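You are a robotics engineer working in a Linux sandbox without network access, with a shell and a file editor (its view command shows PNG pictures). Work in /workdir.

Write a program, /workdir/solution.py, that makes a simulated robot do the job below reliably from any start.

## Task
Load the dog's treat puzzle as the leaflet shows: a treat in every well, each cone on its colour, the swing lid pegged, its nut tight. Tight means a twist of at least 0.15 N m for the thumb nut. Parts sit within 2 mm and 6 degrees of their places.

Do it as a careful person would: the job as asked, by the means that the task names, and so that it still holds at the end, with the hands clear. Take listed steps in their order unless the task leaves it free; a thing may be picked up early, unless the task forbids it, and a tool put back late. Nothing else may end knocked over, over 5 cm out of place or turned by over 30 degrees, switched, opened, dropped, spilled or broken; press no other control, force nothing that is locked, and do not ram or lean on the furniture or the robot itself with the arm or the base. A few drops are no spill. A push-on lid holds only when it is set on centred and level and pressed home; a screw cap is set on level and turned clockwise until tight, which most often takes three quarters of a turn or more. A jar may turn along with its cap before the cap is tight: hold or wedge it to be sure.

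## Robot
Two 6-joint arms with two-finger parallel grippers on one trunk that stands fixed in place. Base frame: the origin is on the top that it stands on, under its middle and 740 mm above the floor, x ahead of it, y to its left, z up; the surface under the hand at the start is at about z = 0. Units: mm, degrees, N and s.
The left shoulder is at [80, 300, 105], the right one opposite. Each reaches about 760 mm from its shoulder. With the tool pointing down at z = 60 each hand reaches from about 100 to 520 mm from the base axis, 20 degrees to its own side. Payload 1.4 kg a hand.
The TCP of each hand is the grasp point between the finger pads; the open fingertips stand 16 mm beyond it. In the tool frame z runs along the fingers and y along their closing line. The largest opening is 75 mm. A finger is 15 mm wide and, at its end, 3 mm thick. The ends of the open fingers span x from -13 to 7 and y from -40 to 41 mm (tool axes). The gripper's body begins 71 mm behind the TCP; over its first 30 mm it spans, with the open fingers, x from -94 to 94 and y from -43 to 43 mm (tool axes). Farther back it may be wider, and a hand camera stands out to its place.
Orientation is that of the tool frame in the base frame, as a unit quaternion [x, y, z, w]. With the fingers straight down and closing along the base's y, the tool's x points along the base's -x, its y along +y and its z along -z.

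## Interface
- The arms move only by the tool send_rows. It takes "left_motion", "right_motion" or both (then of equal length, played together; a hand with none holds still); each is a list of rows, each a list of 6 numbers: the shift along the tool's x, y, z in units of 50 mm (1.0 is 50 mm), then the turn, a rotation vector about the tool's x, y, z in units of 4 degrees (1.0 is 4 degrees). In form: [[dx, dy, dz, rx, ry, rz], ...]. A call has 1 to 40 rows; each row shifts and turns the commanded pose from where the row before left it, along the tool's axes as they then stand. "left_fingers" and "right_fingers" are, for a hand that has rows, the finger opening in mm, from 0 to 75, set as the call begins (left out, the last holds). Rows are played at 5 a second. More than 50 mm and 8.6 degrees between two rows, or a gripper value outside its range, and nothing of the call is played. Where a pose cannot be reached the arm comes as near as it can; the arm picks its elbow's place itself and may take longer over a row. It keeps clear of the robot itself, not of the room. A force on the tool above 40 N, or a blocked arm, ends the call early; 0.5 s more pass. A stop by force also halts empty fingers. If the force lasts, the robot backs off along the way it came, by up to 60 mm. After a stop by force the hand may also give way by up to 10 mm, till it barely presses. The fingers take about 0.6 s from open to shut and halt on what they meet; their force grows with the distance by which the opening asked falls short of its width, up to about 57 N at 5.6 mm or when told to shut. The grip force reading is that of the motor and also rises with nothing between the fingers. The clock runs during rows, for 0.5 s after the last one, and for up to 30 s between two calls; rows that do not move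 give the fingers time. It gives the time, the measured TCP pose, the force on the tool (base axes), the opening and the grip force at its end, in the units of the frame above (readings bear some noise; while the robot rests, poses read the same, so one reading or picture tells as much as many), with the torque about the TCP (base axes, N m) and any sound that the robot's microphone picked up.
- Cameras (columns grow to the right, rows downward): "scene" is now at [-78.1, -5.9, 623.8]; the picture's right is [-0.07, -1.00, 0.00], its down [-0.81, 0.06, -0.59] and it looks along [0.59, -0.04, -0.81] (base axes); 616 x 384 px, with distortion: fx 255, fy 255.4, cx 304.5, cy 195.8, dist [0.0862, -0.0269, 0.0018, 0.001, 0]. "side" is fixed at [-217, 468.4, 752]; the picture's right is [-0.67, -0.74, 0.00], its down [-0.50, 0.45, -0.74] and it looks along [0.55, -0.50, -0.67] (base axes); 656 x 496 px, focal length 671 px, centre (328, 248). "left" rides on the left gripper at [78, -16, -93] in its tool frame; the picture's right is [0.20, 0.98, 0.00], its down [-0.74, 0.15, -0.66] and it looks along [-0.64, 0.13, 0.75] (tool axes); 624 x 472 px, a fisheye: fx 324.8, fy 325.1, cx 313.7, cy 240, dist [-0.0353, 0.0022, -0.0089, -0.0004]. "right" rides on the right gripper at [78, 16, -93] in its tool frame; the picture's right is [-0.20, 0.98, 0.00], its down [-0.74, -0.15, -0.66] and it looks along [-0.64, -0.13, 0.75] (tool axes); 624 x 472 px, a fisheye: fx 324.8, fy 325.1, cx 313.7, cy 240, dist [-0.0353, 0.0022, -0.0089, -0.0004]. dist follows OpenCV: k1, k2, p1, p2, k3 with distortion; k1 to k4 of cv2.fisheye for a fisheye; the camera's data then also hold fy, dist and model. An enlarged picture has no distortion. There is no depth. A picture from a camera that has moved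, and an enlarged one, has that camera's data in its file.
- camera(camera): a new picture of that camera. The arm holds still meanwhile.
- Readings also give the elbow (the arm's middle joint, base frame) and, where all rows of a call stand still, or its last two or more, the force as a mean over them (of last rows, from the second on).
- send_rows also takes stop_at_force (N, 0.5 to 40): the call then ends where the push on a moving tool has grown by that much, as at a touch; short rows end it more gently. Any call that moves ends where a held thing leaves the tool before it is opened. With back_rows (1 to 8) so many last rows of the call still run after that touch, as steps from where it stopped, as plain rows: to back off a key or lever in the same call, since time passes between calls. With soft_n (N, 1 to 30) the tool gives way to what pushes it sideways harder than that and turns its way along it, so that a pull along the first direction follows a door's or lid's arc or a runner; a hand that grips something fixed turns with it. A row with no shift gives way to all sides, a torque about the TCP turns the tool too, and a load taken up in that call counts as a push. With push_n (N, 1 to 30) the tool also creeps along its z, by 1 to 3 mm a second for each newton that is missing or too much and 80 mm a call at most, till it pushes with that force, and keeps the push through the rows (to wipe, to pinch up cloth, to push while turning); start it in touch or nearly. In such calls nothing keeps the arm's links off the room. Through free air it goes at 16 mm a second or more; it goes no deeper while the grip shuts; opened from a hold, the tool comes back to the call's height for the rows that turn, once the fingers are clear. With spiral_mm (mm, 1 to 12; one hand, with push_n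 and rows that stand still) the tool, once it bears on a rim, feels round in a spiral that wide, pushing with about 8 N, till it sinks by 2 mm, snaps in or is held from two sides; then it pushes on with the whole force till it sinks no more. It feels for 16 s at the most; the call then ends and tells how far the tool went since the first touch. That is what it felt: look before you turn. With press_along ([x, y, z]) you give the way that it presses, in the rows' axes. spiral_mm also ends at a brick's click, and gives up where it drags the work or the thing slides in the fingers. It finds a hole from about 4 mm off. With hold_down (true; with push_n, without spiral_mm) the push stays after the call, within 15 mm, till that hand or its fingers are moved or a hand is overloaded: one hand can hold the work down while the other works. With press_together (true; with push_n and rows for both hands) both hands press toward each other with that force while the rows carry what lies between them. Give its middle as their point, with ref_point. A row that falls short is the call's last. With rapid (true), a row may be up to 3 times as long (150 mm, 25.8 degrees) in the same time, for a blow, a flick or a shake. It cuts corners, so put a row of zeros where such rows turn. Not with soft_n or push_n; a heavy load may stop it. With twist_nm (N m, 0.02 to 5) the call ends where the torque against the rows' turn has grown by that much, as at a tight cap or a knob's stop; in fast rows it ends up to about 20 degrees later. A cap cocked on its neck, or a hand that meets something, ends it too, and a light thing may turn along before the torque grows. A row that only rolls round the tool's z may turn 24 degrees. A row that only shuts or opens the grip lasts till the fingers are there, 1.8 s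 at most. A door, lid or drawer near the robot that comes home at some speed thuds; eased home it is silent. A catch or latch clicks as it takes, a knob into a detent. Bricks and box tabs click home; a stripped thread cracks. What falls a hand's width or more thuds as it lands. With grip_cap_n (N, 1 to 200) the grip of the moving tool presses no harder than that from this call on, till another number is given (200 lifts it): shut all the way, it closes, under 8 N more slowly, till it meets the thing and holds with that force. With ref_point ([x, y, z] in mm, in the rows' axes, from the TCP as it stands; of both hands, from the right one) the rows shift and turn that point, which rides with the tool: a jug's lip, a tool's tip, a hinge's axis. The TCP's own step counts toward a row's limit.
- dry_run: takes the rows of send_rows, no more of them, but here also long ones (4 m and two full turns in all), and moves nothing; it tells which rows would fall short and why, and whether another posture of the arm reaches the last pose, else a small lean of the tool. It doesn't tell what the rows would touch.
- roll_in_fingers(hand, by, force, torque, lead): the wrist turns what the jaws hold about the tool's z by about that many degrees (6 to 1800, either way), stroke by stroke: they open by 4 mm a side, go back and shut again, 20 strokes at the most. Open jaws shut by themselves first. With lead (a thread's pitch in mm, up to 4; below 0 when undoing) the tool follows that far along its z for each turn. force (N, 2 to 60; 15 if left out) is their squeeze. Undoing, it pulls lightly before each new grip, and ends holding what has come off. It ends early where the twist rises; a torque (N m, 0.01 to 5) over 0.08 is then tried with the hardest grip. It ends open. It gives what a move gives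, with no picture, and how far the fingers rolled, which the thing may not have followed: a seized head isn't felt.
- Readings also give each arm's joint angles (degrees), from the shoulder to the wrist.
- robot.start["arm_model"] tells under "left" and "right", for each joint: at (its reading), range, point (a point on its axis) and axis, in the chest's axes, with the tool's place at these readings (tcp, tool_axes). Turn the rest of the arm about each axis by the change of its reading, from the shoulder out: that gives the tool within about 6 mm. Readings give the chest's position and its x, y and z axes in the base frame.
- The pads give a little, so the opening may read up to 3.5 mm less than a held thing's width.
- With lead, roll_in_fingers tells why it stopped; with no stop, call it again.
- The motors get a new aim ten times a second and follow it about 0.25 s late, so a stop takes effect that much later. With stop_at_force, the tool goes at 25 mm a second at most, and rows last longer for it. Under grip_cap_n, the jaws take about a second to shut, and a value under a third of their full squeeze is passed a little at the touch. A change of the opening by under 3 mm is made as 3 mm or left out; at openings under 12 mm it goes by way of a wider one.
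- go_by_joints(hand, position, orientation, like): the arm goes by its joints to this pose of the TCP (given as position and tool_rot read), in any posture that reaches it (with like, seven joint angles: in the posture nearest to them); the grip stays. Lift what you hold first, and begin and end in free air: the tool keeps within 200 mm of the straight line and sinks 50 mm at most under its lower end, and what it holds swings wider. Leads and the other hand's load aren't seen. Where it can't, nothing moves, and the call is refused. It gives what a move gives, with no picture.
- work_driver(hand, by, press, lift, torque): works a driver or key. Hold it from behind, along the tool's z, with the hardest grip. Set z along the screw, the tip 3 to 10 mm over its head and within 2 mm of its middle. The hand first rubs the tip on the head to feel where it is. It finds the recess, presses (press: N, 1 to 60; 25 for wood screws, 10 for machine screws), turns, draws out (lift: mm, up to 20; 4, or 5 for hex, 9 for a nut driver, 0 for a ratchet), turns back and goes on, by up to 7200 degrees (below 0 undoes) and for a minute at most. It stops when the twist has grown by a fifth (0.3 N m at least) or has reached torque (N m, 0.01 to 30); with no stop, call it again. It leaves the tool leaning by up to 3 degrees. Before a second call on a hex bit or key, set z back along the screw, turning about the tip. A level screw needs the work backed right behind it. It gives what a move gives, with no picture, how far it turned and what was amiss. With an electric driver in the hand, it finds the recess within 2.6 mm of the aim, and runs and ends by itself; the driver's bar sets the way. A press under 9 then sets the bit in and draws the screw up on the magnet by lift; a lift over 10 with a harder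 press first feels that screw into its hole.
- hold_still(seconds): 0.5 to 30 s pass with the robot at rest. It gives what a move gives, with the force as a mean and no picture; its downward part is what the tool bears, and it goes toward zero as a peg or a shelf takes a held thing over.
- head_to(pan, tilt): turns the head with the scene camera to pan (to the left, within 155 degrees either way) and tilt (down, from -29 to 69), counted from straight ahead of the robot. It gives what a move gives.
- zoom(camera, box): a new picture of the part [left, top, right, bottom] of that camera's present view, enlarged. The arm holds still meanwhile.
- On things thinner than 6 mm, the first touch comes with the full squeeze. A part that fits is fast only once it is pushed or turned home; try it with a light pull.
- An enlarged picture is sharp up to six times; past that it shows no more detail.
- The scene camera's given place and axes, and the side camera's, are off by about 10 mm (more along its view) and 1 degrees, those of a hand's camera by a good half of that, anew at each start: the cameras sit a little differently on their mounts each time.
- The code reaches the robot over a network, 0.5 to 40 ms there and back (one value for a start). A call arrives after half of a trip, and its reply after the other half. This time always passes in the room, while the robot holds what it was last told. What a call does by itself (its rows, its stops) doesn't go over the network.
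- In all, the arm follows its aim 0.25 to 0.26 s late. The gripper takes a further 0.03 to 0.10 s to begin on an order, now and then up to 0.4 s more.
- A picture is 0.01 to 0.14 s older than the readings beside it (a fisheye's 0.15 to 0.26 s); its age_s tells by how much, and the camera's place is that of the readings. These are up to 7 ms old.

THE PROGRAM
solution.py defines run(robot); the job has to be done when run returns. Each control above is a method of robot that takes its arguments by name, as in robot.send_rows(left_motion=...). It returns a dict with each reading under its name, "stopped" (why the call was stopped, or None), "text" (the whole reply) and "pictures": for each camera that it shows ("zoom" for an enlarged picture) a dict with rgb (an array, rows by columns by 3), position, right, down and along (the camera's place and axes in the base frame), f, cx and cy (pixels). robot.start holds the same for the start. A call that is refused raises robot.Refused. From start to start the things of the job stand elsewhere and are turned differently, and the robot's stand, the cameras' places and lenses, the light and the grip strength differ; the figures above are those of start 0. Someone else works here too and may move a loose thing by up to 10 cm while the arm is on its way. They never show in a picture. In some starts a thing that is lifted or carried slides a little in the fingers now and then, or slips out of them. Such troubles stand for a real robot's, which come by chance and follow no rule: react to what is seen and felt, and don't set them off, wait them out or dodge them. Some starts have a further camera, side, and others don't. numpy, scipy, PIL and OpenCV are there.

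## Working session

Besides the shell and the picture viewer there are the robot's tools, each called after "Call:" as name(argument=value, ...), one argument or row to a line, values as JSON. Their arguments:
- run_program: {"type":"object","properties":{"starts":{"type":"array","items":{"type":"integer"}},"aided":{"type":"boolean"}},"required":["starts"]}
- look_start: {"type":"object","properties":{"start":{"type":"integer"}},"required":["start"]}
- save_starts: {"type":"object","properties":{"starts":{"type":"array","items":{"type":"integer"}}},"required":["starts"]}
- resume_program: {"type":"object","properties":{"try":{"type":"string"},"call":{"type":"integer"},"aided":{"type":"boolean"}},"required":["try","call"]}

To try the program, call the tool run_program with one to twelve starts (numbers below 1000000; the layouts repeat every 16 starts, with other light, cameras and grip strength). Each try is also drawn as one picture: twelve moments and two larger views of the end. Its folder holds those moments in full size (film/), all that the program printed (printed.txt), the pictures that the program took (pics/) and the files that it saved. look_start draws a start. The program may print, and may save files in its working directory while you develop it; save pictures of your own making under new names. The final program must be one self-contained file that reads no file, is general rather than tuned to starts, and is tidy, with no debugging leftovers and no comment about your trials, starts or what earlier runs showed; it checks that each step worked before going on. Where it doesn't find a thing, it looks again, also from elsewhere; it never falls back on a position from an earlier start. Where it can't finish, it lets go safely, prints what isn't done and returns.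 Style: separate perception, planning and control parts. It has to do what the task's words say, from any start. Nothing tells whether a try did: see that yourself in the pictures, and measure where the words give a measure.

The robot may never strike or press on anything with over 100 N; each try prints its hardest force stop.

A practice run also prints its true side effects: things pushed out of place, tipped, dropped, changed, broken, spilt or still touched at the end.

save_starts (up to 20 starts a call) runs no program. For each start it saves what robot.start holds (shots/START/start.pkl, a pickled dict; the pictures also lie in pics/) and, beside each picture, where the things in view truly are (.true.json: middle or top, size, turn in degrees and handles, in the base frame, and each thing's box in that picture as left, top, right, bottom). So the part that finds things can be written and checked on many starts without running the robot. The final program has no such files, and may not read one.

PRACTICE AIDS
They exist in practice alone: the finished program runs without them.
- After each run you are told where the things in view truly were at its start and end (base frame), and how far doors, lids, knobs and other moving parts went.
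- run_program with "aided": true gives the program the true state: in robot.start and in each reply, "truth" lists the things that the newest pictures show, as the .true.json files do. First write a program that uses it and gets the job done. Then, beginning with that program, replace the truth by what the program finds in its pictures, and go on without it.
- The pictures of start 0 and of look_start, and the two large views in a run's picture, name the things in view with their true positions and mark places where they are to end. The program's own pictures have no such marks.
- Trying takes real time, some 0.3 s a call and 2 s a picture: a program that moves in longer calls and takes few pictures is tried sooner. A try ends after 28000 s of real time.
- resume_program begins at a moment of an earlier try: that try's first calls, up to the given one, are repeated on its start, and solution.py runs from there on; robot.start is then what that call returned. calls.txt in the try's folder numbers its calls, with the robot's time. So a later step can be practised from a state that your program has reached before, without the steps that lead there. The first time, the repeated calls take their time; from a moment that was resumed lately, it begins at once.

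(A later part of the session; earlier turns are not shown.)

```bash
cd /workdir; cat prog/c_perception.py
```

```text
# ======================================================================================================================
# Perception
# ======================================================================================================================

# hue, its tolerance, the least saturation and the usual one
COLOURS = {"blue": (212, 16, 0.22, 0.55), "red": (2, 11, 0.33, 0.75), "yellow": (46, 11, 0.48, 0.85),
           "green": (125, 32, 0.2, 0.62), "brown": (28, 8, 0.44, 0.6), "orange": (24, 9, 0.55, 0.87),
           "purple": (270, 28, 0.25, 0.62), "teal": (180, 14, 0.3, 0.78)}
CONTRASTS = {"red": (1, 0, -1), "yellow": (0.7, 0.3, -1), "green": (0, 1, -1)}
SAMPLE = 0.5        # pixels between the samples across an edge
MIRRORED = 0.45     # credit for an edge of the wrong colour, as a glossy flank mirrors what is around it

# How far a fit may stray from its guess: along x, y and z, and about them
UNKNOWN = (20, 20, 20, 4, 4, 10)
ON_LEVEL = (20, 20, 1.0, 0.15, 0.15, 10)
SEATED = (20, 20, 0.1, 0.05, 0.05, 30)
SQUARE = (20, 20, 1.5, 0.2, 0.2, 30)
LEANING = (20, 20, 4, 8, 8, 30)
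GRIPPED = (1.5, 0.5, 1.0, 0.5, 1.0, 1.5)
SLID = (6, 1, 6, 2, 12, 4)


class View:
    """A picture with its lens and its camera's pose."""

    def __init__(self, picture):
        self.image = np.asarray(picture["rgb"], np.float32)
        self.focal = np.array([picture["f"], picture.get("fy", picture["f"])], float)
        self.centre = np.array([picture["cx"], picture["cy"]]) - 0.5
        self.fisheye = picture.get("model") == "fisheye"
        self.distortion = picture.get("dist")
        self.pose = pose_of([picture["right"], picture["down"], picture["along"]], picture["position"])
        self.size = np.array(self.image.shape[1::-1])

    @property
    def eye(self):
        return self.pose[:3, 3]

    def _bend(self, xy):
        if self.distortion is None:
            return xy
        if self.fisheye:
            square = np.minimum(norm(xy), 1.45)[..., None] ** 2
            return xy * np.polyval([*self.distortion[3::-1], 1], square)
        k1, k2, p1, p2, k3 = self.distortion
        square = np.minimum(norm(xy) ** 2, 3)[..., None]
        return xy * np.polyval([k3, k2, k1, 1], square) + square * [p2, p1] + 2 * xy * (xy @ [p2, p1])[..., None]

    def pixels(self, points):
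        local = (np.asarray(points, float) - self.eye) @ self.pose[:3, :3]
        if self.fisheye:
            xy = unit(local[..., :2]) * np.arctan2(norm(local[..., :2]), local[..., 2])[..., None]
        else:
            xy = np.clip(local[..., :2] / np.maximum(local[..., 2:], 1e-6), -9, 9)
        return self._bend(xy) * self.focal + self.centre

    def rays(self, pixels):
        bent = (np.asarray(pixels, float) - self.centre) / self.focal
        xy = bent.copy()
        for _ in range(15):
            xy += 0.8 * (bent - self._bend(xy))
        depth = np.ones_like(xy[..., :1])
        if self.fisheye:
            xy, depth = unit(xy) * np.sin(norm(xy))[..., None], np.cos(norm(xy))[..., None]
        return unit(np.concatenate([xy, depth], -1)) @ self.pose[:3, :3].T

    def on_level(self, pixels, z):
        rays = self.rays(pixels)
        return self.eye + rays * ((z - self.eye[2]) / np.minimum(rays[..., 2:], -1e-3))

    def scale(self, point):
        """Pixels per mm at a point."""
        return self.focal[0] / norm(point - self.eye)

    def inside(self, pixels, border=5):
        return np.all((pixels > border) & (pixels < self.size - 1 - border), -1)

    def sample(self, pixels):
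        at = pixels.astype(np.float32)
        return cv2.remap(self.image, at[..., 0], at[..., 1], cv2.INTER_LINEAR)

    def cover(self, solids, grow=0):
        """The mask of what convex solids cover, grown by so many pixels."""
        mask = np.zeros(self.image.shape[:2], np.uint8)
        for solid in solids:
            cv2.fillConvexPoly(mask, cv2.convexHull(np.round(self.pixels(solid)).astype(np.int32)), 1)
        return cv2.dilate(mask, np.ones((2 * grow + 1,) * 2, np.uint8)) > 0


def hsv(rgb):
    return np.moveaxis(cv2.cvtColor(np.asarray(rgb, np.float32) / 255, cv2.COLOR_RGB2HSV), -1, 0)


def likeness(rgb, colour):
    """From 0 to 1, how much each pixel is of that colour."""
    hue, saturation, value = hsv(rgb)
    if colour == "black":
        return ramp(value, 0.36, 0.26) * ramp(value * saturation, 0.1, 0.06)
    middle, width, least, _ = COLOURS[colour]
    return (ramp(abs(wrap(hue - middle)), width + 3, width - 3) * ramp(saturation, least - 0.05, least + 0.05)
            * ramp(value, 0.04, 0.09))


# ---------------------------------------------------------------------------------------------- models fitted to edges

def ahead(rows, pixels):
    return np.roll(rows, -round(pixels / SAMPLE), axis=1)


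def slope(rows):
    return gaussian_filter1d(rows, 0.85 / SAMPLE, axis=1, order=1) / SAMPLE


def outline_strength(rows, colour):
    """How steep and how credible an edge from the colour out to anything else is, along each row of pixels."""
    if colour == "black":
        steep = slope(rows).mean(2)
        return steep, steep / (rows.mean(2) + 15) / 0.04, np.maximum(ramp(np.ptp(ahead(rows, -3), axis=2), 30, 18), MIRRORED)
    hue, saturation, value = hsv(gaussian_filter1d(rows, 0.8 / SAMPLE, axis=1))
    middle, _, _, usual = COLOURS[colour]
    off = abs(saturation * value / (value + 0.02) * np.exp(1j * np.radians(hue - middle)) / usual - 1)
    steep = norm(slope(rows))
    inner, outer = ahead(off, -2.5), ahead(off, 2.5)
    outermost = 0.4 + 0.6 * ramp(off[:, -4:].mean(1, keepdims=True) - outer, 0.3, 0.1)
    gate = ramp(outer - inner, 0.05, 0.2) * ramp(inner, 1.1, 0.85) * outermost
    return steep, steep / (rows.mean(2) + 25) / 0.04, np.maximum(gate, MIRRORED * (colour != "blue"))


def circle_strength(rows, colour, feature):
    """The same for an edge from a hole or a printed ring out to a top of the colour."""
    like = likeness(rows, colour)
    bright = rows[..., 2 if colour == "blue" else 0]
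    if feature == "hole":
        steep, inner = slope(bright), like if colour == "blue" else np.ones_like(like)
    else:
        steep, inner = -slope(rows @ np.float32(CONTRASTS[feature])), np.maximum(likeness(rows, feature), 0.6 * (1 - like))
    return steep, steep / (ahead(bright, 2.5) + 10) / 0.05, ahead(like, 2.5) * ahead(inner, -2)


def find_edges(view, pixels, normals, reach, strength):
    """How far along each normal the best edge lies, and what it counts for: 0 if there is none."""
    steps = np.arange(-reach - 4, reach + 4.01, SAMPLE)
    line = pixels[:, None] + normals[:, None] * steps[:, None]
    across = normals[:, None, ::-1] * [-0.8, 0.8]
    steep, contrast, gate = strength(sum(view.sample(line + k * across) for k in (-1, 0, 1)) / 3)
    before, after = ahead(steep, -SAMPLE), ahead(steep, SAMPLE)
    score = np.minimum(contrast, 1 + 0.03 * contrast) * gate * ((steep >= before) & (steep > after))
    score = score * (abs(steps) <= reach) * (1 - 0.4 * abs(steps) / reach)
    best = np.arange(len(pixels)), score.argmax(1)
    between = 0.5 * (before - after)[best] / np.minimum((before - 2 * steep + after)[best], -1e-6)
    return steps[best[1]] + SAMPLE * np.clip(between, -1, 1), (score[best] > 0.3) * np.where(gate[best] == MIRRORED, 0.7, 1)


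def outline(view, pose, solids):
    """Points on the outline of convex solids, each with a neighbour along it and one toward the inside."""
    eye, corners = apply(inv(pose), view.eye), np.vstack(solids)
    forward = unit(np.clip(eye, corners.min(0), corners.max(0)) - eye)
    right = unit(np.cross(np.eye(3)[abs(forward).argmin()], forward))

    def flat(points):
        local = (points - eye) @ np.array([right, np.cross(forward, right), forward]).T
        return np.float32(1000 * local[:, :2] / np.maximum(local[:, 2:], 1))

    hulls = [solid[cv2.convexHull(flat(solid), returnPoints=False).ravel()] for solid in solids]
    out = []
    for hull in hulls:
        loop = np.vstack([hull, hull[:1]])
        run = np.r_[0, np.cumsum(norm(np.diff(loop, axis=0)))]
        count = int(11 * np.sqrt(run[-1]))
        at = (np.arange(count) + 0.5) / count * run[-1]
        edge = np.searchsorted(run, at) - 1
        along = loop[edge + 1] - loop[edge]
        points = loop[edge] + along * ((at - run[edge]) / np.diff(run)[edge])[:, None]
        free = np.ones(count, bool)
        for other in (flat(other) for other in hulls if other is not hull):
            free &= [cv2.pointPolygonTest(other, point.tolist(), True) < -2 for point in flat(points)]
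        out.append(np.stack([points, points + 0.1 * unit(along), points + 0.02 * (hull.mean(0) - points)])[:, free])
    return np.concatenate(out, 1)


def circle(x, y, z, radius):
    """The same three sets of points for a circle; with a radius below 0 its outside counts as the inside."""
    out = lathed([(1, 0)], int(20 + abs(radius)))
    points = out * abs(radius) + [x, y, z]
    return np.stack([points, points + 0.1 * np.cross(UP, out), points - 0.1 * np.sign(radius) * out])


def match_edges(view, kind, pose, reach, hidden=None):
    """Model points with the pixel, normal and worth of the edge found for each, and how many were looked for."""
    groups = [(circle(*where), partial(circle_strength, colour=kind.colour, feature=feature))
              for *where, feature in kind.circles]
    if kind.solids:
        groups.append((outline(view, pose, kind.solids), partial(outline_strength, colour=kind.colour)))
    found, sought = [np.zeros((0, 8))], 0
    for points, strength in groups:
        pixels, along, inward = view.pixels(apply(pose, points))
        normals = unit((along - pixels)[:, ::-1] * [1, -1])
        normals *= np.sign(np.sum(normals * (pixels - inward), 1))[:, None]
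        seen = view.inside(pixels)
        if hidden is not None:
            seen[seen] = ~hidden[tuple(np.round(pixels[seen]).astype(int).T[::-1])]
        if seen.any():
            offset, worth = find_edges(view, pixels[seen], normals[seen], reach, strength)
            found.append(np.c_[points[0, seen], pixels[seen] + offset[:, None] * normals[seen], normals[seen], worth][worth > 0])
            sought += seen.sum()
    return np.vstack(found), sought


@dataclass
class Fit:
    pose: np.ndarray
    edges: float    # edge points that agree with the pose
    share: float    # their share of those looked for

    @property
    def merit(self):
        return self.share * np.sqrt(self.edges)


def fit(view, kind, guess, spread, reach, hidden=None, pivot=None):
    """Moves a model from the guess onto the picture's edges, looking for them up to reach mm away.

    The spreads hold for shifts along and turns about the axes of the pivot, by default the table's at its middle."""
    pivot = shift(Thing(kind, guess).middle) if pivot is None else pivot
    scale = view.scale(pivot[:3, 3])
    local, x = inv(pivot) @ guess, np.zeros(6)
    finest = max(2.5, 0.5 * scale)
    widest = max(finest, reach * scale)
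    for reach in np.geomspace(widest, finest, 3 + int(1.5 * np.log2(widest / finest))):
        found, sought = match_edges(view, kind, pivot @ nudge(x) @ local, reach, hidden)

        def misses(x):
            return np.sum((view.pixels(apply(pivot @ nudge(x) @ local, found[:, :3])) - found[:, 3:5]) * found[:, 5:7], 1)

        x, left = solve(misses, spread, scale=0.4 * reach, start=x, rounds=4)
    edges = found[abs(left) < max(0.8, 0.25 * scale), 7].sum()
    return Fit(pivot @ nudge(x) @ local, edges, edges / max(sought, 1))


def best_fit(view, kind, trials, hidden, pivot=None, least=0.55):
    """The pose from the best of the trials (guess, spread, reach); a later one has to be clearly better."""
    best = Fit(None, 0, 0.0)
    for trial in trials:
        result = fit(view, kind, *trial, hidden, pivot)
        best = result if result.merit > 1.1 * best.merit else best
        if best.share > 0.9 and best.edges >= 40:
            break
    return best.pose if best.share >= least and best.edges >= 25 else None


# ------------------------------------------------------------------------------------------------ searching the table

class Plan:
    """A picture as seen from above on one level, within a box (x from, x to, y from, y to)."""
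    CELL = 2.5

    def __init__(self, view, box, z):
        self.z = z
        self.x, self.y = np.meshgrid(np.arange(*box[:2], self.CELL), np.arange(*box[2:], self.CELL), indexing="ij")
        pixels = view.pixels(np.dstack([self.x, self.y, np.full_like(self.x, z)]))
        self.image, self.seen = view.sample(pixels), view.inside(pixels)

    def within(self, pose, size):
        local = apply(inv(pose), np.dstack([self.x, self.y, self.x * 0]))
        return np.all(abs(local[..., :2]) < np.divide(size, 2), -1)

    def search(self, layers, template, radius, yaws, allowed=True):
        """The pose at which template(u, v), one weight for each layer, scores best."""
        half = int(radius / self.CELL)
        grid = np.dstack(np.mgrid[-half:half + 1, -half:half + 1]) * self.CELL
        layers = [np.pad(np.float32(layer * self.seen), half) for layer in layers]
        best = None, -np.inf
        for yaw in yaws:
            weights = template(*np.moveaxis(grid @ about("z", yaw)[:2, :2], -1, 0))
            score = sum(cv2.matchTemplate(layer, np.float32(weight), cv2.TM_CCORR) for layer, weight in zip(layers, weights))
            at = np.unravel_index(np.where(allowed, score, -np.inf).argmax(), score.shape)
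            if score[at] > best[1]:
                best = shift(self.x[at], self.y[at], self.z) @ about("z", yaw), score[at]
        return best[0]


def search_board(view, box):
    plan = Plan(view, box, BOARD_TOP)
    blue, brightness = likeness(plan.image, "blue"), plan.image[..., 2]
    holes = blue * ramp(brightness / (cv2.morphologyEx(brightness, cv2.MORPH_CLOSE, np.ones((17, 17))) + 1), 0.8, 0.55)
    pale = (1 - blue) * ramp(plan.image[..., 0], 50, 90) * ramp(np.ptp(plan.image, axis=2) / (plan.image.max(2) + 1), 0.5, 0.4)

    def template(u, v):
        top = (abs(u) < BOARD_SIZE[0] / 2) & (abs(v) < BOARD_SIZE[1] / 2)
        wells = sum(np.hypot(u - x, v - y) < WELL_RADIUS for x, y in WELLS)
        lid = (abs(u) < 110) & (abs(v - STUD[1]) < 22)
        return [0.15 * top, -0.25 * top, wells, 0.3 * lid,
                *(5.0 * (abs(np.hypot(u - x, v - y) - 25.5) < 3.5) for x, y in RINGS.values())]

    amid_blue = cv2.dilate(cv2.blur(blue, (3, 3)), np.ones((21, 21)))
    layers = [blue, pale, holes, *(amid_blue * likeness(plan.image, colour) for colour in ("orange", *RINGS))]
    return plan.search([cv2.GaussianBlur(layer, (0, 0), 1) for layer in layers], template, 148, np.arange(0, 360, 6))


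def search_furniture(view, box, board):
    """The middle of the leaflet's foot, its x pointing away from the robot, and the two trays."""
    plan = Plan(view, box, TRAY_RIM / 2)
    light = cv2.GaussianBlur(np.log(plan.image.mean(2) + 15), (0, 0), 0.7)
    along_x, along_y = np.gradient(light)
    clear = ~plan.within(board @ shift(0, 0, -BOARD_TOP), np.add(BOARD_SIZE, 30))
    busy = ramp(np.hypot(along_x, along_y), 0.01, 0.06) * clear
    ink = clear * ramp(cv2.morphologyEx(light, cv2.MORPH_BLACKHAT, np.ones((9, 9))), 0.1, 0.4)
    pictured = clear * likeness(plan.image, "blue")

    def sheet(u, v):
        wide = abs(v) < LEAFLET_WIDTH / 2
        return [10.0 * wide * (abs(u) < 3), wide * (u > 10) * (u < 150) - 1.0 * wide * (u < 0) * (u > -25),
                wide * (u > 15) * (u < 130) * 0.5 - 2.0 * wide * (u < 5) * (u > -100)]

    leaflet = plan.search([ramp(along_x, 0.005, 0.04) * clear, ink, pictured], sheet, 250, np.arange(-20, 21, 2),
                          (plan.x > board[0, 3]) & (abs(plan.y) < 400))
    busy *= ~plan.within(leaflet @ shift(250, 0, 0), (510, LEAFLET_WIDTH + 150))

    def rim(u, v):
        out = np.maximum(abs(u) - TRAY_SIZE[0] / 2, abs(v) - TRAY_SIZE[1] / 2)
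        return [1.0 * (abs(out + 2) < 4) - 0.5 * (abs(abs(out + 2) - 13) < 4)]

    trays = []
    for _ in range(2):
        trays.append(plan.search([busy], rim, 200, np.arange(0, 180, 2), (plan.x > 150) & (plan.x < 520)))
        busy *= ~plan.within(trays[-1], np.add(TRAY_SIZE, 10))
    return leaflet, trays


def centroid(polygon):
    moments = cv2.moments(polygon)
    return np.float32([moments["m10"], moments["m01"]]) / moments["m00"]


def find_parts(view, kind, level):
    """For each patch with a kind's colour and size: the resting poses that may explain it, each with its agreement.

    level(point) is the height of the floor there."""
    mask = np.uint8(likeness(cv2.GaussianBlur(view.image, (0, 0), 1), kind.colour) > 0.5)
    _, labels, patches, centres = cv2.connectedComponentsWithStats(cv2.morphologyEx(mask, cv2.MORPH_OPEN, np.ones((3, 3))))
    found = []
    for label, (left, top, wide, high, area) in enumerate(patches):
        if label == 0 or area < 25 or not view.inside(np.array([[left, top], [left + wide, top + high]]), 0).all():
            continue
        rows, columns = np.nonzero(labels[top:top + high, left:left + wide] == label)
        hull = cv2.convexHull(np.float32(np.c_[columns + left, rows + top]))
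        spanned, floor = cv2.contourArea(hull) + 1, level(view.on_level(centres[label], kind.waist))
        if not 8 < np.ptp(view.on_level(hull[:, 0], floor + kind.waist), axis=0).max() < 2 * np.ptp(kind.points):
            continue
        readings = []
        for lean in kind.rests:
            rest, points = kind.resting(lean), (kind if lean else kind.body).points
            footprint = view.on_level(hull[:, 0], floor + apply(rest, points)[:, 2].mean())
            (x, y), (length, width), yaw = cv2.minAreaRect(np.float32(footprint[:, :2]))
            for spin in range(0, 360, 30) if lean == 90 else [yaw if length > width else yaw + 90]:
                pose = shift(x, y, floor) @ about("z", spin) @ rest
                expected = cv2.convexHull(np.float32(view.pixels(apply(pose, points))))
                offset = centroid(hull) - centroid(expected)
                overlap = cv2.intersectConvexConvex(expected + offset, hull)[0]
                pose = shift(np.subtract(*view.on_level([centroid(hull), centroid(expected)], floor + kind.waist))) @ pose
                agreement = overlap / (spanned + cv2.contourArea(expected) - overlap) * min(1, area / spanned)
                readings.append((agreement - 0.1 * bool(lean), pose))
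        readings.sort(key=lambda reading: -reading[0])
        if readings[0][0] > 0.4:
            found.append(readings)
    return found


def locate_board(view, guess, spread, hidden=False, cargo=()):
    """The board's pose, near the guess or else up to 150 mm from it; the cargo is the solids that stand on it."""
    def attempt(pose, reach):
        return fit(view, BOARD, pose, spread, reach, view.cover([apply(pose, solid) for solid in cargo], 3) | hidden)

    best = attempt(guess, 6)
    if best.share < 0.65 or best.edges < 80:
        x, y = guess[:2, 3]
        elsewhere = attempt(attempt(search_board(view, (x - 290, x + 290, y - 290, y + 290)), 10).pose, 3)
        best = max(best, attempt(best.pose, 3), elsewhere, key=lambda result: result.merit)
    return best.pose if best.share >= 0.45 and best.edges >= 60 else None


def locate_resting(view, kind, guesses, hidden):
    """A part that rests squarely in one of the guessed poses, or else leans on something."""
    if kind is NUT:
        guesses = [about_own_upright(guess, angle) for guess in guesses for angle in (0, 15, -15)]
    trials = [(guess, spread, kind.width / 4) for spread in (SQUARE, LEANING) for guess in guesses]
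    return best_fit(view, kind.body if kind is PEG and lean_of(guesses[0]) < 30 else kind, trials, hidden, least=0.6)


def lifted(view, thing):
    """The pose of a thing that seems sunk into the table, moved up along the line of sight."""
    sight = view.eye - thing.middle
    return shift(sight / sight[2] * max(0, -apply(thing.pose, thing.kind.body.points)[:, 2].min())) @ thing.pose


def about_own_upright(pose, angle):
    return moved(pose, np.r_[np.zeros(5), angle])


def locate_held(view, kind, guess, pinch, hidden):
    """A part between the fingers; it may have slid along them or swung about the pinch."""
    slides = [(0, 0, 0), (0, 5, 0), (5, 0, 0), (-5, 0, 0), (0, 0, 14), (0, 0, -14)]
    trials = [(pinch @ nudge([x, 0, z, 0, swing, 0]) @ inv(pinch) @ guess, SLID, 5) for x, z, swing in slides]
    return best_fit(view, kind, [(guess, GRIPPED, 2.5), *trials], hidden, pinch)


def locate_placed(view, place, board, hidden):
    """A part at or near its place, taken to be as low as its seat."""
    guesses = [place.pose(board) @ about("z", angle) for angle in ((0, 15, -15) if place.kind is NUT else [0])]
    return best_fit(view, place.kind.body, [(guess, SEATED, 5) for guess in guesses], hidden)


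def well_is_filled(view, place, board):
    """Whether there is as much brown in a well as one treat on its floor shows, and none over its rim."""
    mouth, rim, around = (view.cover([apply(place.pose(board, 0), lathed([(WELL_RADIUS + more, 0)]))]) for more in (0, 1.5, 4.5))
    red, _, blue = np.moveaxis(cv2.GaussianBlur(view.image, (0, 0), 1), -1, 0)
    brown = red > 1.3 * blue + 5
    return 0.25 < brown[mouth].mean() < 0.61 and brown[around & ~rim].mean() < 0.05


def lid_offset(view, place, board, hidden):
    """How far the lid's hole is off a peg's place, as the lid may have swung aside."""
    guess = board @ shift(*STUD, 0)
    around = view.cover([apply(place.pose(board, LID.height), lathed([(17, 0)]))])
    result = fit(view, replace(LID, solids=()), guess, (9, 9, 0.01, 0.01, 0.01, 0.01), 9, hidden | ~around)
    return gap(result.pose, guess)[:3] * (result.edges >= 10)


def find_fingertips(views, mount):
    """The pixels of the open fingertips, from pictures of one hand camera with different backgrounds."""
    brightest = np.max([cv2.GaussianBlur(view.image.max(2), (0, 0), 0.6) for view in views], 0)
    tool, fine, half = views[0].pose @ inv(mount), 4, 48
    tips = []
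    for side in (-1, 1):
        guess, beyond = views[0].pixels(apply(tool, [[0, side * 38.5, 16], [0, side * 38.5, 17]]))
        outward, corner = unit(beyond - guess), np.round(guess).astype(int) - half
        patch = brightest[corner[1]:corner[1] + 2 * half, corner[0]:corner[0] + 2 * half]
        patch = cv2.resize(patch, None, fx=fine, fy=fine, interpolation=cv2.INTER_CUBIC)
        _, labels, sizes, _ = cv2.connectedComponentsWithStats(np.uint8(patch < np.percentile(patch, [4, 75]).mean()))
        finger = (np.argwhere(labels == 1 + sizes[1:, 4].argmax())[:, ::-1] + 0.5) / fine - 0.5 + corner
        end = np.sort(finger @ outward)[-6:].mean()
        middle = finger[finger @ outward > end - 3].mean(0)
        tips.append(middle + outward * (end - middle @ outward))
    return np.array(tips)
```

```bash
cd /workdir; cat prog/d_planning.py
```

```text
# ======================================================================================================================
# Planning
# ======================================================================================================================

DOWN = about("y", 180.0)
FINGERTIP = 16.0        # beyond the TCP
BITE, NIBBLE = 6.0, -3.0    # by which the fingertips reach past a part's axis: as a rule, and at the least
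WIDEST = 75.0           # opening of the fingers
JAW_PLAY = 5.0          # on each side of a part that is to be taken
SLANT = 12.0            # by which the fingers may tip a part as they shut
TRAVEL_HEIGHT = 92.0    # of the lowest point of the hand and its load
JOINT_MARGIN = 8.0
STRAIGHT_ELBOW = 20.0   # below this angle the arm is all but stretched out
NEAR_FOOT = 130.0       # within this radius of its foot, an arm's camera doesn't see what lies under the raised hand
SIGHTINGS = 7           # looks at the board that calibrate an arm
NUT_PLAY = 7.0          # on each side of the nut while the hand turns back
STROKE_STEP = 5         # between the poses of a stroke
RELAY_COST = 2.0        # of setting a part down on its way
TILTS = np.arange(-180, 180, 5)
# Points of the left hand, each with the distance that the robot keeps between it and the axis of its own shoulder
HAND_BULK = np.array([[77, -19, -109, 54], [-7, 46, -60, 54], [-7, -46, -60, 54], [-49, 21, -86, 80], [-49, -21, -86, 80]])


class Kinematics:
    """One arm: a swivel, three pitch joints, a wrist yaw and a roll, with the errors that calibration has found."""

    def __init__(self, start, side):
        model, chest = start["arm_model"][side], np.array(start["chest position"])
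        real = [i for i, axis in enumerate(model["axis"]) if any(axis)]
        self.zero = np.array(model["at"])[real]
        self.limits = np.array(model["range"])[real]
        self.limits[2, 0] = STRAIGHT_ELBOW
        self.points = np.array(model["point"])[real] + chest
        self.axes = unit(np.array(model["axis"])[real])
        self.tool = pose_of(model["tool_axes"], model["tcp"] + chest)
        self.base = self.points[0] * [1, 1, 0]
        self.outward = np.sign(self.base[1])
        square = np.r_[0, self.zero[1:4], 90, 0]
        square[3] += rotation_of(DOWN @ inv(self.forward(square)))[1]
        links = self._links(square)
        self.points = np.array([apply(link, point) for link, point in zip(links, self.points)])
        self.axes = np.array([link[:3, :3] @ axis for link, axis in zip(links, self.axes)])
        self.tool, self.zero = links[-1] @ self.tool, square
        self.offsets, self.stand, self.camera_slip = np.zeros(6), np.eye(4), np.eye(4)

    def _links(self, joints):
        links, pose = [], np.eye(4)
        for point, axis, angle in zip(self.points, self.axes, np.moveaxis(joints - self.zero, -1, 0)):
            pose = pose @ shift(point) @ turn(np.multiply.outer(angle, axis)) @ shift(-point)
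            links.append(pose)
        return links

    def forward(self, joints):
        """The tool's pose as the robot reads it."""
        return self._links(joints)[-1] @ self.tool

    def inverse(self, poses):
        """Elbow-up joint angles for poses as the robot reads them; out of reach, the elbow is past its limit."""
        wrist = np.r_[self.points[5, :2], self.points[4, 2]]
        motion = poses.reshape(-1, 4, 4) @ inv(self.tool)
        at = apply(motion, wrist[None])[:, 0] - self.base
        swivel = np.degrees(np.arctan2(at[:, 1], at[:, 0]))
        pitch, yaw, roll = Rotation.from_matrix((about("z", -swivel) @ motion)[:, :3, :3]).as_euler("YXZ", True).T
        shoulder, elbow, knuckle, centre = (np.vstack([self.points[1:4], wrist]) - self.base) @ [1, 0, -1j]
        upper, fore = elbow - shoulder, knuckle - elbow
        span = norm(at[:, :2]) - 1j * at[:, 2] - (centre - knuckle) * np.exp(1j * np.radians(pitch)) - shoulder
        bend = np.arccos(np.clip((abs(span) ** 2 - abs(upper) ** 2 - abs(fore) ** 2) / (2 * abs(upper * fore)), -1, 1))
        bend -= np.angle(fore / upper)
        lift = np.angle(span / (upper + fore * np.exp(1j * bend)))
        lift, bend = np.degrees(lift), np.degrees(bend)
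        turns = np.stack([swivel, lift, bend, pitch - lift - bend, yaw, roll], 1)
        return (self.zero + turns * np.sign(self.axes.sum(1))).reshape(poses.shape[:-2] + (6,))

    def pose(self, joints):
        """Where the tool truly is."""
        return self.stand @ self.forward(joints + self.offsets)

    def joints(self, poses):
        return self.inverse(inv(self.stand) @ poses) - self.offsets

    def camera(self, joints, reported):
        return self.pose(joints) @ inv(self.forward(joints)) @ reported @ self.camera_slip

    def margin(self, joints):
        return np.minimum(joints - self.limits[:, 0], self.limits[:, 1] - joints).min(-1) - JOINT_MARGIN

    def body_room(self, joints):
        """The room between the hand and the arm's own shoulder and upper arm."""
        links = self._links(joints)
        bulk = apply(links[-1] @ self.tool, HAND_BULK[:, :3] * [1, self.outward, 1])
        shoulder = distance_to(apply(inv(links[0]), bulk), self.base + [33, 0, 0], self.base + [35, 0, 124])
        upper_arm = distance_to(apply(inv(links[1]), bulk), self.points[1], self.points[2]) - 8
        return (np.minimum(shoulder, upper_arm) - HAND_BULK[:, 3]).min(-1)

    def trespass(self, points):
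        """From 0 to 1, how much the other arm or the head's mast is in the way to each point."""
        flat = points * [1, 1, 0]
        return np.maximum(ramp(norm(flat - self.base * [1, -1, 1]), 190, 110), ramp(distance_to(0 * UP, self.base, flat), 90, 70))

    def radius(self, point):
        return norm((point - self.base)[:2])

    def bearing(self, poses):
        offset = poses[..., :3, 3] - self.base
        return np.degrees(np.arctan2(offset[..., 1], offset[..., 0]))

    def polar(self, bearing, radius, z, heading=0.0, tilt=0.0):
        """Tool poses around the arm's foot; a positive tilt points the fingers away from it."""
        return (shift(self.base + UP * z) @ about("z", bearing) @ shift(radius, 0, 0)
                @ about("z", heading) @ about("y", -tilt) @ DOWN)

    def calibrate(self, sightings, tip_rays):
        """Fits the errors to (joints, reported camera, board in the camera's frame) and to the rays of the fingertips.

        Returns the board's pose and the misfit, which is about 1 when all is well."""
        joints, reported, boards = (np.array(column) for column in zip(*sightings))
        first = levelled(reported[0] @ boards[0])
        mount = inv(self.forward(joints[0])) @ reported[0]
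        noise = np.outer(norm(boards[:, :3, 3]) / 200, [0.4, 0.4, 0.4, 0.12, 0.12, 0.12])

        def adopt(x):
            self.offsets, self.camera_slip = x[:6], nudge(x[6:12])
            self.stand = shift(self.base + UP * x[12]) @ turn([x[13], x[14], 0]) @ shift(-self.base)
            return first @ nudge([x[15], x[16], 0, 0, 0, x[17]])

        def misses(x):
            error = inv(adopt(x)) @ self.camera(joints, reported) @ boards
            tips = apply(inv(mount @ self.camera_slip), [[4 + x[18], side * (39.3 + x[19]), FINGERTIP] for side in (-1, 1)])
            return np.r_[(np.c_[error[:, :3, 3], rotation_of(error)] / noise).ravel(), np.cross(tips, tip_rays).ravel() / 0.2]

        x, left = solve(misses, [2] * 6 + [5, 5, 9] + [0.7] * 3 + [4, 1, 1, 50, 50, 10, 0.5, 0.4])
        return adopt(x), np.sqrt(np.mean(left ** 2))


# ---------------------------------------------------------------------------------------------------------- obstacles

def finger(side, opening):
    """Corners of one finger in the tool's frame."""
    sections = ((0, -4.5, 4.5, 2.5), (8, -8, 6, 4), (20, -13, 7, 7), (36, -16, 10, 16), (55, -20, 14, 27), (87, -24, 20, 30))
    return np.array([[x, side * (opening / 2 + y), FINGERTIP - up] for up, back, front, thick in sections
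                     for x, share in ((back, 1), ((back + front) / 2, 0.9), (front, 0.5)) for y in (0, share * thick)])


def hand_points(opening):
    plate = [[x, y, -71] for x in (-94, -47, 0) for y in (-43, 0, 43)]
    camera = [[x, y, z] for x, z in ((50, -85), (94, -80), (94, -115)) for y in (-30, 0, 30)]
    wrist = [[x, y, z] for x, y in ((-90, 0), (-44, 42), (-44, -42)) for z in (-130, -200)]
    return np.vstack([finger(-1, opening), finger(1, opening), plate, camera, wrist])


def block(pose, size, top, corner=0.0):
    """An upright prism with a rounded rectangle as its footprint."""
    return [*pose[:2, 3], np.radians(yaw_of(pose)), size[0] / 2 - corner, size[1] / 2 - corner, corner, top]


def post(point, radius, top):
    return block(shift(point), (2 * radius, 2 * radius), top, radius)


def block_around(thing):
    points = thing.points
    (x, y), size, yaw = cv2.minAreaRect(np.float32(points[:, :2]))
    corner = min(size) / 2 if lean_of(thing.pose) < 30 and thing.kind is not LID else 5
    return block(shift(x, y, 0) @ about("z", yaw), size, points[:, 2].max(), corner)


def clearance(points, blocks):
    """For each set of points, its least distance from the blocks; below 0 inside one."""
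    least = np.full(points.shape[:-2], 50.0)
    for x, y, yaw, half_length, half_width, corner, top in blocks:
        local = (points[..., 0] - x + 1j * (points[..., 1] - y)) * np.exp(-1j * yaw)
        u, v = abs(local.real) - half_length, abs(local.imag) - half_width
        aside = np.hypot(np.maximum(u, 0), np.maximum(v, 0)) + np.minimum(np.maximum(u, v), 0) - corner
        least = np.minimum(least, np.maximum(aside, points[..., 2] - top).min(-1))
    return least


@dataclass
class Table:
    """What is known of the things on the table."""
    places: list
    feet: list = field(default_factory=list)        # of the arms
    board: np.ndarray = None
    leaflet: np.ndarray = None
    trays: list = field(default_factory=list)
    loose: list = field(default_factory=list)
    holders: list = field(default_factory=list)     # the sockets in which the pegs stood
    letdowns: list = field(default_factory=list)    # (side, thing) where that arm could not take the thing

    def level(self, point):
        surfaces = [(thing.pose, LID_SIZE, BOARD_TOP + LID.height) for thing in self.placed(self.board) if thing.kind is LID]
        surfaces += [(self.board, BOARD_SIZE, BOARD_TOP), *((tray, TRAY_SIZE, TRAY_FLOOR) for tray in self.trays)]
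        return next((z for pose, size, z in surfaces if np.all(abs(apply(inv(pose), point)[:2]) < np.divide(size, 2))), 0.0)

    def placed(self, board):
        return [Thing(place.kind, place.pose(board)) for place in self.places if place.filled]

    def cargo(self):
        """The solids that stand on the board, in its frame."""
        return [apply(thing.pose, solid) for thing in self.placed(np.eye(4)) if thing.kind is not TREAT
                for solid in thing.kind.body.solids]

    def thing_at(self, place):
        return next(iter(Thing(place.kind, place.pose(self.board)).kin(self.loose, 26)), None)

    def note(self, thing):
        """Adds a loose thing, unless it is printed on the leaflet, part of the robot, in its place or known better."""
        printed = apply(inv(self.leaflet), thing.middle)
        if printed[0] > 0 and abs(printed[1]) < LEAFLET_WIDTH / 2 + 0.4 * printed[0]:
            return
        if not -60 < thing.middle[0] < 600 or abs(thing.middle[1]) > 700:
            return
        if min(norm((thing.middle - foot)[:2]) for foot in [*self.feet, 0 * UP]) < 62 or thing.kin(self.placed(self.board), 26):
            return
        known = thing.kin(self.loose, 18)
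        if all(thing.doubt < other.doubt for other in known):
            self.loose = [other for other in self.loose if other not in known] + [thing]

    def remove(self, thing):
        """Notes that a thing has been taken. A peg that stood upright leaves its socket behind."""
        self.loose.remove(thing)
        self.letdowns = [(side, other) for side, other in self.letdowns if other is not thing]
        if thing.kind is PEG and lean_of(thing.pose) < 30:
            self.holders.append(thing.middle)

    def distrust(self, side, thing):
        return 3 * thing.doubt + sum(4 if who == side else 2 for who, other in self.letdowns if thing.kin([other], 20))

    def walls(self):
        """What the hand cannot pass over: the head's mast and the leaning leaflet."""
        return [post([0, 0, 0], 28, 900), *(block(self.leaflet @ shift(150 + 0.42 * z, 0, 0), (300, LEAFLET_WIDTH + 30), z + 30)
                                            for z in range(0, 270, 30))]

    def blocks(self, without=None):
        out = [*self.walls(), post([0, 0, 0], 48, 60), *(post(holder, 12, 18) for holder in self.holders),
               *(post(foot, 42, 150) for foot in self.feet), *(block(shift(foot - [8, 0, 0]), (70, 205), 5) for foot in self.feet),
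               block(self.board, BOARD_SIZE, BOARD_TOP, 24), post(apply(self.board, [*STUD, 0]), 5, BOARD_TOP + STUD_HEIGHT)]
        length, width = TRAY_SIZE
        for tray in self.trays:
            out.append(block(tray, TRAY_SIZE, TRAY_FLOOR - 2))
            for side in (-1, 1):
                out.append(block(tray @ shift(side * (length / 2 - 2), 0, 0), (4, width), TRAY_RIM))
                out.append(block(tray @ shift(0, side * (width / 2 - 2), 0), (length, 4), TRAY_RIM))
        others = [thing for thing in self.loose if thing is not without and thing.doubt < 1.5]
        return out + [block_around(thing) for thing in others + self.placed(self.board)]


# ------------------------------------------------------------------------------------------------------------- grasps

def headings(kind):
    return about("z", np.arange(0, 360, kind.period or 15))


def grasps(kind, bite=BITE, slant=0.0):
    """Tool poses in the part's frame, by tilt about the closing line and by heading."""
    tilt = np.radians(TILTS)
    tips = np.c_[-bite * np.sin(tilt), 0 * tilt, kind.waist + (kind.grip - kind.waist) * np.cos(tilt) + 3 * np.sin(2 * abs(tilt))]
    tips[:, 2] += kind.width / 4 * abs(np.radians(slant))
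    return headings(kind)[None] @ (shift(tips) @ about("x", slant) @ about("y", TILTS) @ DOWN @ shift(0, 0, -FINGERTIP))[:, None]


def rate(arm, tools, opening, blocks, rise):
    """A cost for each tool pose, from which the hand must also be able to rise straight; infinite if it won't do."""
    cost = np.full(tools.shape[:-2], np.inf)
    usable = (tools[..., 2, 2] < -0.3) & (abs(tools[..., 2, 1]) < 0.35)
    if not usable.any():
        return cost
    poses = tools[usable]
    joints = arm.joints(poses)
    margin = np.minimum(arm.margin(joints), arm.margin(arm.joints(shift(0, 0, rise) @ poses)))
    points, fingers = apply(poses, hand_points(opening)), 2 * len(finger(1, opening))
    near = [b for b in blocks if norm(poses[0, :2, 3] - b[:2]) < 300 + sum(b[3:6])]
    room = np.minimum(clearance(points[:, :fingers], near), clearance(points[:, fingers:], near) - 5)
    body_room = arm.body_room(joints)
    tilt = np.degrees(np.arccos(np.clip(-poses[:, 2, 2], -1, 1)))
    barred = (margin < 0) | (room < -4) | (body_room < -5) | (points[..., 2].min(1) < 0) | (points[:, fingers:, 2].min(1) < 8)
    cost[usable] = np.where(barred, np.inf, (tilt / 14) ** 2 + 0.5 * ramp(margin, 8, 0) ** 2 + 0.3 * (joints[:, 5] / 100) ** 2
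                            + 1.5 * ramp(room, 8, 0) ** 2 + 3 * np.maximum(1 - room, 0) + 25 * arm.trespass(poses[:, :3, 3])
                            + 6 * ramp(body_room, 22, 0) + 8 * ramp(body_room, 5, -5))
    return cost


def rate_taking(arm, kind, pose, blocks):
    return rate(arm, pose @ grasps(kind), kind.width + 2 * JAW_PLAY, blocks, 20)


def ways_to_take(arm, table, thing):
    """Tool poses in the thing's frame and their costs. Near its foot the hand may have to reach less far, or slant away."""
    ways = list(product((BITE, NIBBLE), (0, -SLANT, SLANT))) if arm.radius(thing.middle) < NEAR_FOOT else [(BITE, 0)]
    tools = np.array([grasps(thing.kind, *way) for way in ways])
    cost = rate(arm, thing.pose @ tools, thing.kind.width + 2 * JAW_PLAY, table.blocks(thing), 20)
    return tools, cost + np.array([0.4 * (BITE - bite) + 0.3 * abs(slant) for bite, slant in ways])[:, None, None]


def approach(thing, tool):
    """The pose, just clear of the thing, from which the fingers come in along their length."""
    return tool @ shift(0, 0, (thing.points[:, 2].max() + 10 - apply(tool, [0, 0, FINGERTIP])[2]) / tool[2, 2])


def rate_placing(arm, table, place, holds, without=None):
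    """The same for tool poses in the part's frame at a place; it is good to have the rings in the camera's view."""
    tools = place.pose(table.board, place.release) @ holds
    cost = rate(arm, tools, place.kind.width + 6, table.blocks(without), place.entry - place.release + 8)
    rings = apply(inv(tools), apply(table.board, [[*xy, 0] for xy in RINGS.values()]))
    return cost + 0.25 * ramp(rings[..., 0], 30, 70).sum(-1)


def rate_setting_down(arm, table, kind, hold, spots):
    """Tool poses by spot and heading with their costs. If the fingers stick out below the part, it has to drop a little."""
    tools = np.array(spots)[:, None] @ headings(kind) @ inv(hold)
    floors = np.array([table.level(spot[:3, 3]) for spot in spots])[:, None]
    drop = np.maximum(floors + 1 - apply(tools, hand_points(kind.width))[..., 2].min(-1), 0)
    tools[..., 2, 3] += drop
    cost = rate(arm, tools, kind.width + 2 * JAW_PLAY, table.blocks(), 22)
    return tools, cost + drop + 0.02 * np.arange(len(spots))[:, None]


def by_promise(tools, cost, count=40):
    """Indices of the usable tool poses, the cheapest first; each makes those like it less promising."""
    cost, turns = cost.copy(), tools[..., :3, :3].reshape(cost.shape + (9,))
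    while count and np.isfinite(cost.min()):
        best, count = np.unravel_index(cost.argmin(), cost.shape), count - 1
        yield best
        cost += 3 * ramp(norm(turns - turns[best]), 0.7, 0)
        cost[best] = np.inf


def free_spots(table, kind, without=None):
    """Poses on the table where a part can be set down with room around it, those within reach of both arms first."""
    spots = []
    for lean in kind.rests:
        radius = max(kind.width, kind.height) / 2 + 18
        rim = np.vstack([lathed([(radius, 0), (radius / 2, 0)], 12) + [x, 0, TRAY_FLOOR + 2]
                         for x in (np.linspace(-88, 88, 5) if kind is LID else [0])])
        grid = np.array([shift(x, y, 0) @ about("z", yaw) for x in range(110, 440, 30) for y in range(-330, 331, 30)
                         for yaw in (range(0, 180, 30) if kind is LID else [0])])
        grid = grid[clearance(apply(grid, rim), table.blocks(without)) > 0]
        grid = grid[np.argsort(np.max([norm(grid[:, :3, 3] - foot) for foot in table.feet], 0))[:12 if lean else 36]]
        spots += [shift(0, 0, table.level(spot[:3, 3])) @ spot @ about("z", yaw) @ kind.resting(lean)
                  for spot in grid for yaw in (range(0, 360, 45) if lean == 90 else [0])]
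    return spots


@dataclass
class Move:
    """One arm takes a thing at one tilt and brings it to its place, or to a spot from where it can be taken better."""
    cost: float
    side: str = None
    thing: Thing = None
    place: Place = None
    onward: np.ndarray = None     # by tilt, the cost of setting it down
    spot: np.ndarray = None


def plan_move(arms, table, places):
    """The best next move toward filling one of the places; None if no arm can do one."""
    moves, relays = [Move(np.inf)], []
    things = [thing for thing in table.loose if any(thing.kind is place.kind for place in places)]
    taking = {(side, thing): ways_to_take(arm, table, thing)[1].min((0, 2)) + table.distrust(side, thing)
              for side, arm in arms.items() for thing in things}
    astray = [table.thing_at(place) for place in places]
    for (place, itself), thing in product(zip(places, astray), things):
        if thing.kind is place.kind and (thing is itself or itself is None and thing not in astray):
            placing = {side: rate_placing(arm, table, place, grasps(place.kind), thing).min(1) for side, arm in arms.items()}
            for side in arms:
                moves.append(Move((taking[side, thing] + placing[side]).min(), side, thing, place, placing[side]))
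                relays.append((taking[side, thing].min() + np.min(list(placing.values())) + RELAY_COST, side, thing, place, placing))
    bound, side, thing, place, placing = min(relays, key=lambda relay: relay[0], default=[np.inf] * 5)
    if bound < min(move.cost for move in moves):
        blocks = table.blocks(thing)
        for spot in free_spots(table, thing.kind, thing):
            if thing.kind is PEG and lean_of(spot) < 30:
                continue
            there = {other: rate_taking(arm, thing.kind, spot, blocks).min(1) for other, arm in arms.items()}
            onward = min((there[other] + placing[other]).min() for other in arms)
            moves.append(Move((taking[side, thing] + there[side]).min() + RELAY_COST + onward, side, thing, place, there[side], spot))
    best = min(moves, key=lambda move: move.cost)
    return best if np.isfinite(best.cost) else None


def plan_stroke(arm, table, place, grasp, any_heading=False):
    """Tool poses in the nut's frame that turn it clockwise as far as the arm can, from the grasp or the best heading."""
    ring = about("z", -np.arange(0, 360, STROKE_STEP)) @ grasp
    usable = np.isfinite(rate(arm, place.pose(table.board) @ ring, NUT.width + 2 * NUT_PLAY, table.blocks(), 15))
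    runs = np.cumprod([np.roll(usable, -first) for first in range(len(ring) if any_heading else 1)], 1).sum(1)
    return np.roll(ring, -runs.argmax(), 0)[:runs.max()]


def plan_tightening(arms, table, place):
    """The arm and the stroke with which the nut is best screwed down."""
    options = [(side, plan_stroke(arm, table, place, grasp, any_heading=True), abs(tilt))
               for side, arm in arms.items() for tilt, grasp in zip(TILTS, grasps(NUT)[:, 0]) if abs(tilt) <= 40]
    return max(options, key=lambda option: len(option[1]) * (1 - option[2] / 60))[:2]


# -------------------------------------------------------------------------------------------------------------- paths

def eased(arm, poses, points=None):
    """The poses tilted and pushed outward as far as the arm needs; with points, raised till those can travel."""
    each, room = np.arange(len(poses)), 3 if points is None else 16
    for _ in range(2):
        frames = about("z", arm.bearing(poses))
        options = turn(-np.arange(0, 50, 1.5)[:, None, None] * frames[:, :3, 1]) @ poses
        options[..., :3, 3] = poses[:, :3, 3]
        if points is not None:
            options[..., 2, 3] += np.maximum(TRAVEL_HEIGHT - apply(options, points)[..., 2].min(-1), 0)
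        poses = options[np.minimum(arm.margin(arm.joints(options)), -0.5).argmax(0), each]
        if arm.body_room(arm.joints(poses)).min() >= room:
            break
        options = shift(np.arange(0, 130, 4)[:, None, None] * frames[:, :3, 0]) @ poses
        poses = options[np.minimum(arm.body_room(arm.joints(options)), room).argmax(0), each]
    return poses


def plan_crossing(arm, first, last, points, walls):
    """Joint angles from one raised pose to another; the hand is drawn in on the way if a wall is in between."""
    best = None, -np.inf
    needed = min(10, *clearance(apply(np.array([first, last]), points), walls)) - 2
    for radius in (None, 280, 168):
        drawn_in = [arm.polar(arm.bearing(end), radius, 125.0) for end in (first, last)] if radius else []
        stations = arm.joints(np.array([first, *drawn_in, last]))
        joints = np.vstack([np.linspace(a, b, 2 + int(abs(b - a).max() / 5))[1:] for a, b in zip(stations, stations[1:])])
        poses = eased(arm, arm.pose(joints), points)
        spare = clearance(apply(poses, points), walls).min() - needed
        if spare > best[1]:
            best = arm.joints(poses), spare
        if spare >= 0:
            break
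    return best[0]


def plan_look(arm, point):
    """A tool pose from which the hand's camera looks steeply down on a point. Near the foot the wrist has to bend aside."""
    bearing = arm.bearing(shift(point))
    if arm.radius(point) < NEAR_FOOT:
        return arm.polar(np.clip(bearing, -105, 105), 160, 125.0, heading=-90.0 * arm.outward, tilt=-30.0)
    return arm.polar(bearing, max(200, arm.radius(point) + 10), 135.0, tilt=-8.0)


def plan_search(arm):
    """Tool poses from which the hand's camera sees all around the arm, and into the nook that its foot hides from the head."""
    around = [arm.polar(bearing * arm.outward, 230, 170.0, tilt=-12.0) for bearing in range(-60, 121, 45)]
    return around + [plan_look(arm, arm.polar(bearing * arm.outward, 90, 0.0)[:3, 3]) for bearing in (110, 60, 10)]


def plan_sightings(arm, lens, mount, table):
    """Tool poses, as unlike each other as can be, from which the hand's camera sees the whole board."""
    poses = np.array([arm.polar(arm.bearing(table.board) + aside, radius, z, heading, tilt)
                      for aside in (-18, 0, 18) for radius in (200, 260, 320, 380, 430) for z in (105.0, 145.0)
                      for heading in (-75, -40, 0, 40, 75) for tilt in (-10, 5, 18)])
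    joints = arm.joints(poses)
    poses = poses[(arm.margin(joints) > 0) & (arm.body_room(joints) > 20)
                  & (clearance(apply(poses, hand_points(WIDEST)), table.walls()) > 25)]
    wells = apply(table.board, [[*xy, 0] for xy in WELLS])
    shown = lens.inside(lens.pixels(apply(lens.pose @ inv(poses @ mount), wells)), 50).sum(1)
    slant = unit(apply(poses, mount[None, :3, 3])[:, 0] - table.board[:3, 3])[:, 2]
    quality = shown + 8 * np.minimum(slant, 0.7)
    poses = poses[quality >= min(quality.max() - 0.6, np.sort(quality)[-5 * SIGHTINGS:][0])]
    joints = arm.joints(poses) * [2, 1, 1, 1, 2, 0.5]
    chosen = [norm(joints - joints.mean(0)).argmin()]
    while len(chosen) < SIGHTINGS:
        chosen.append(norm(joints[:, None] - joints[chosen]).min(1).argmax())
    return poses[sorted(chosen, key=lambda i: joints[i, 5])]
```

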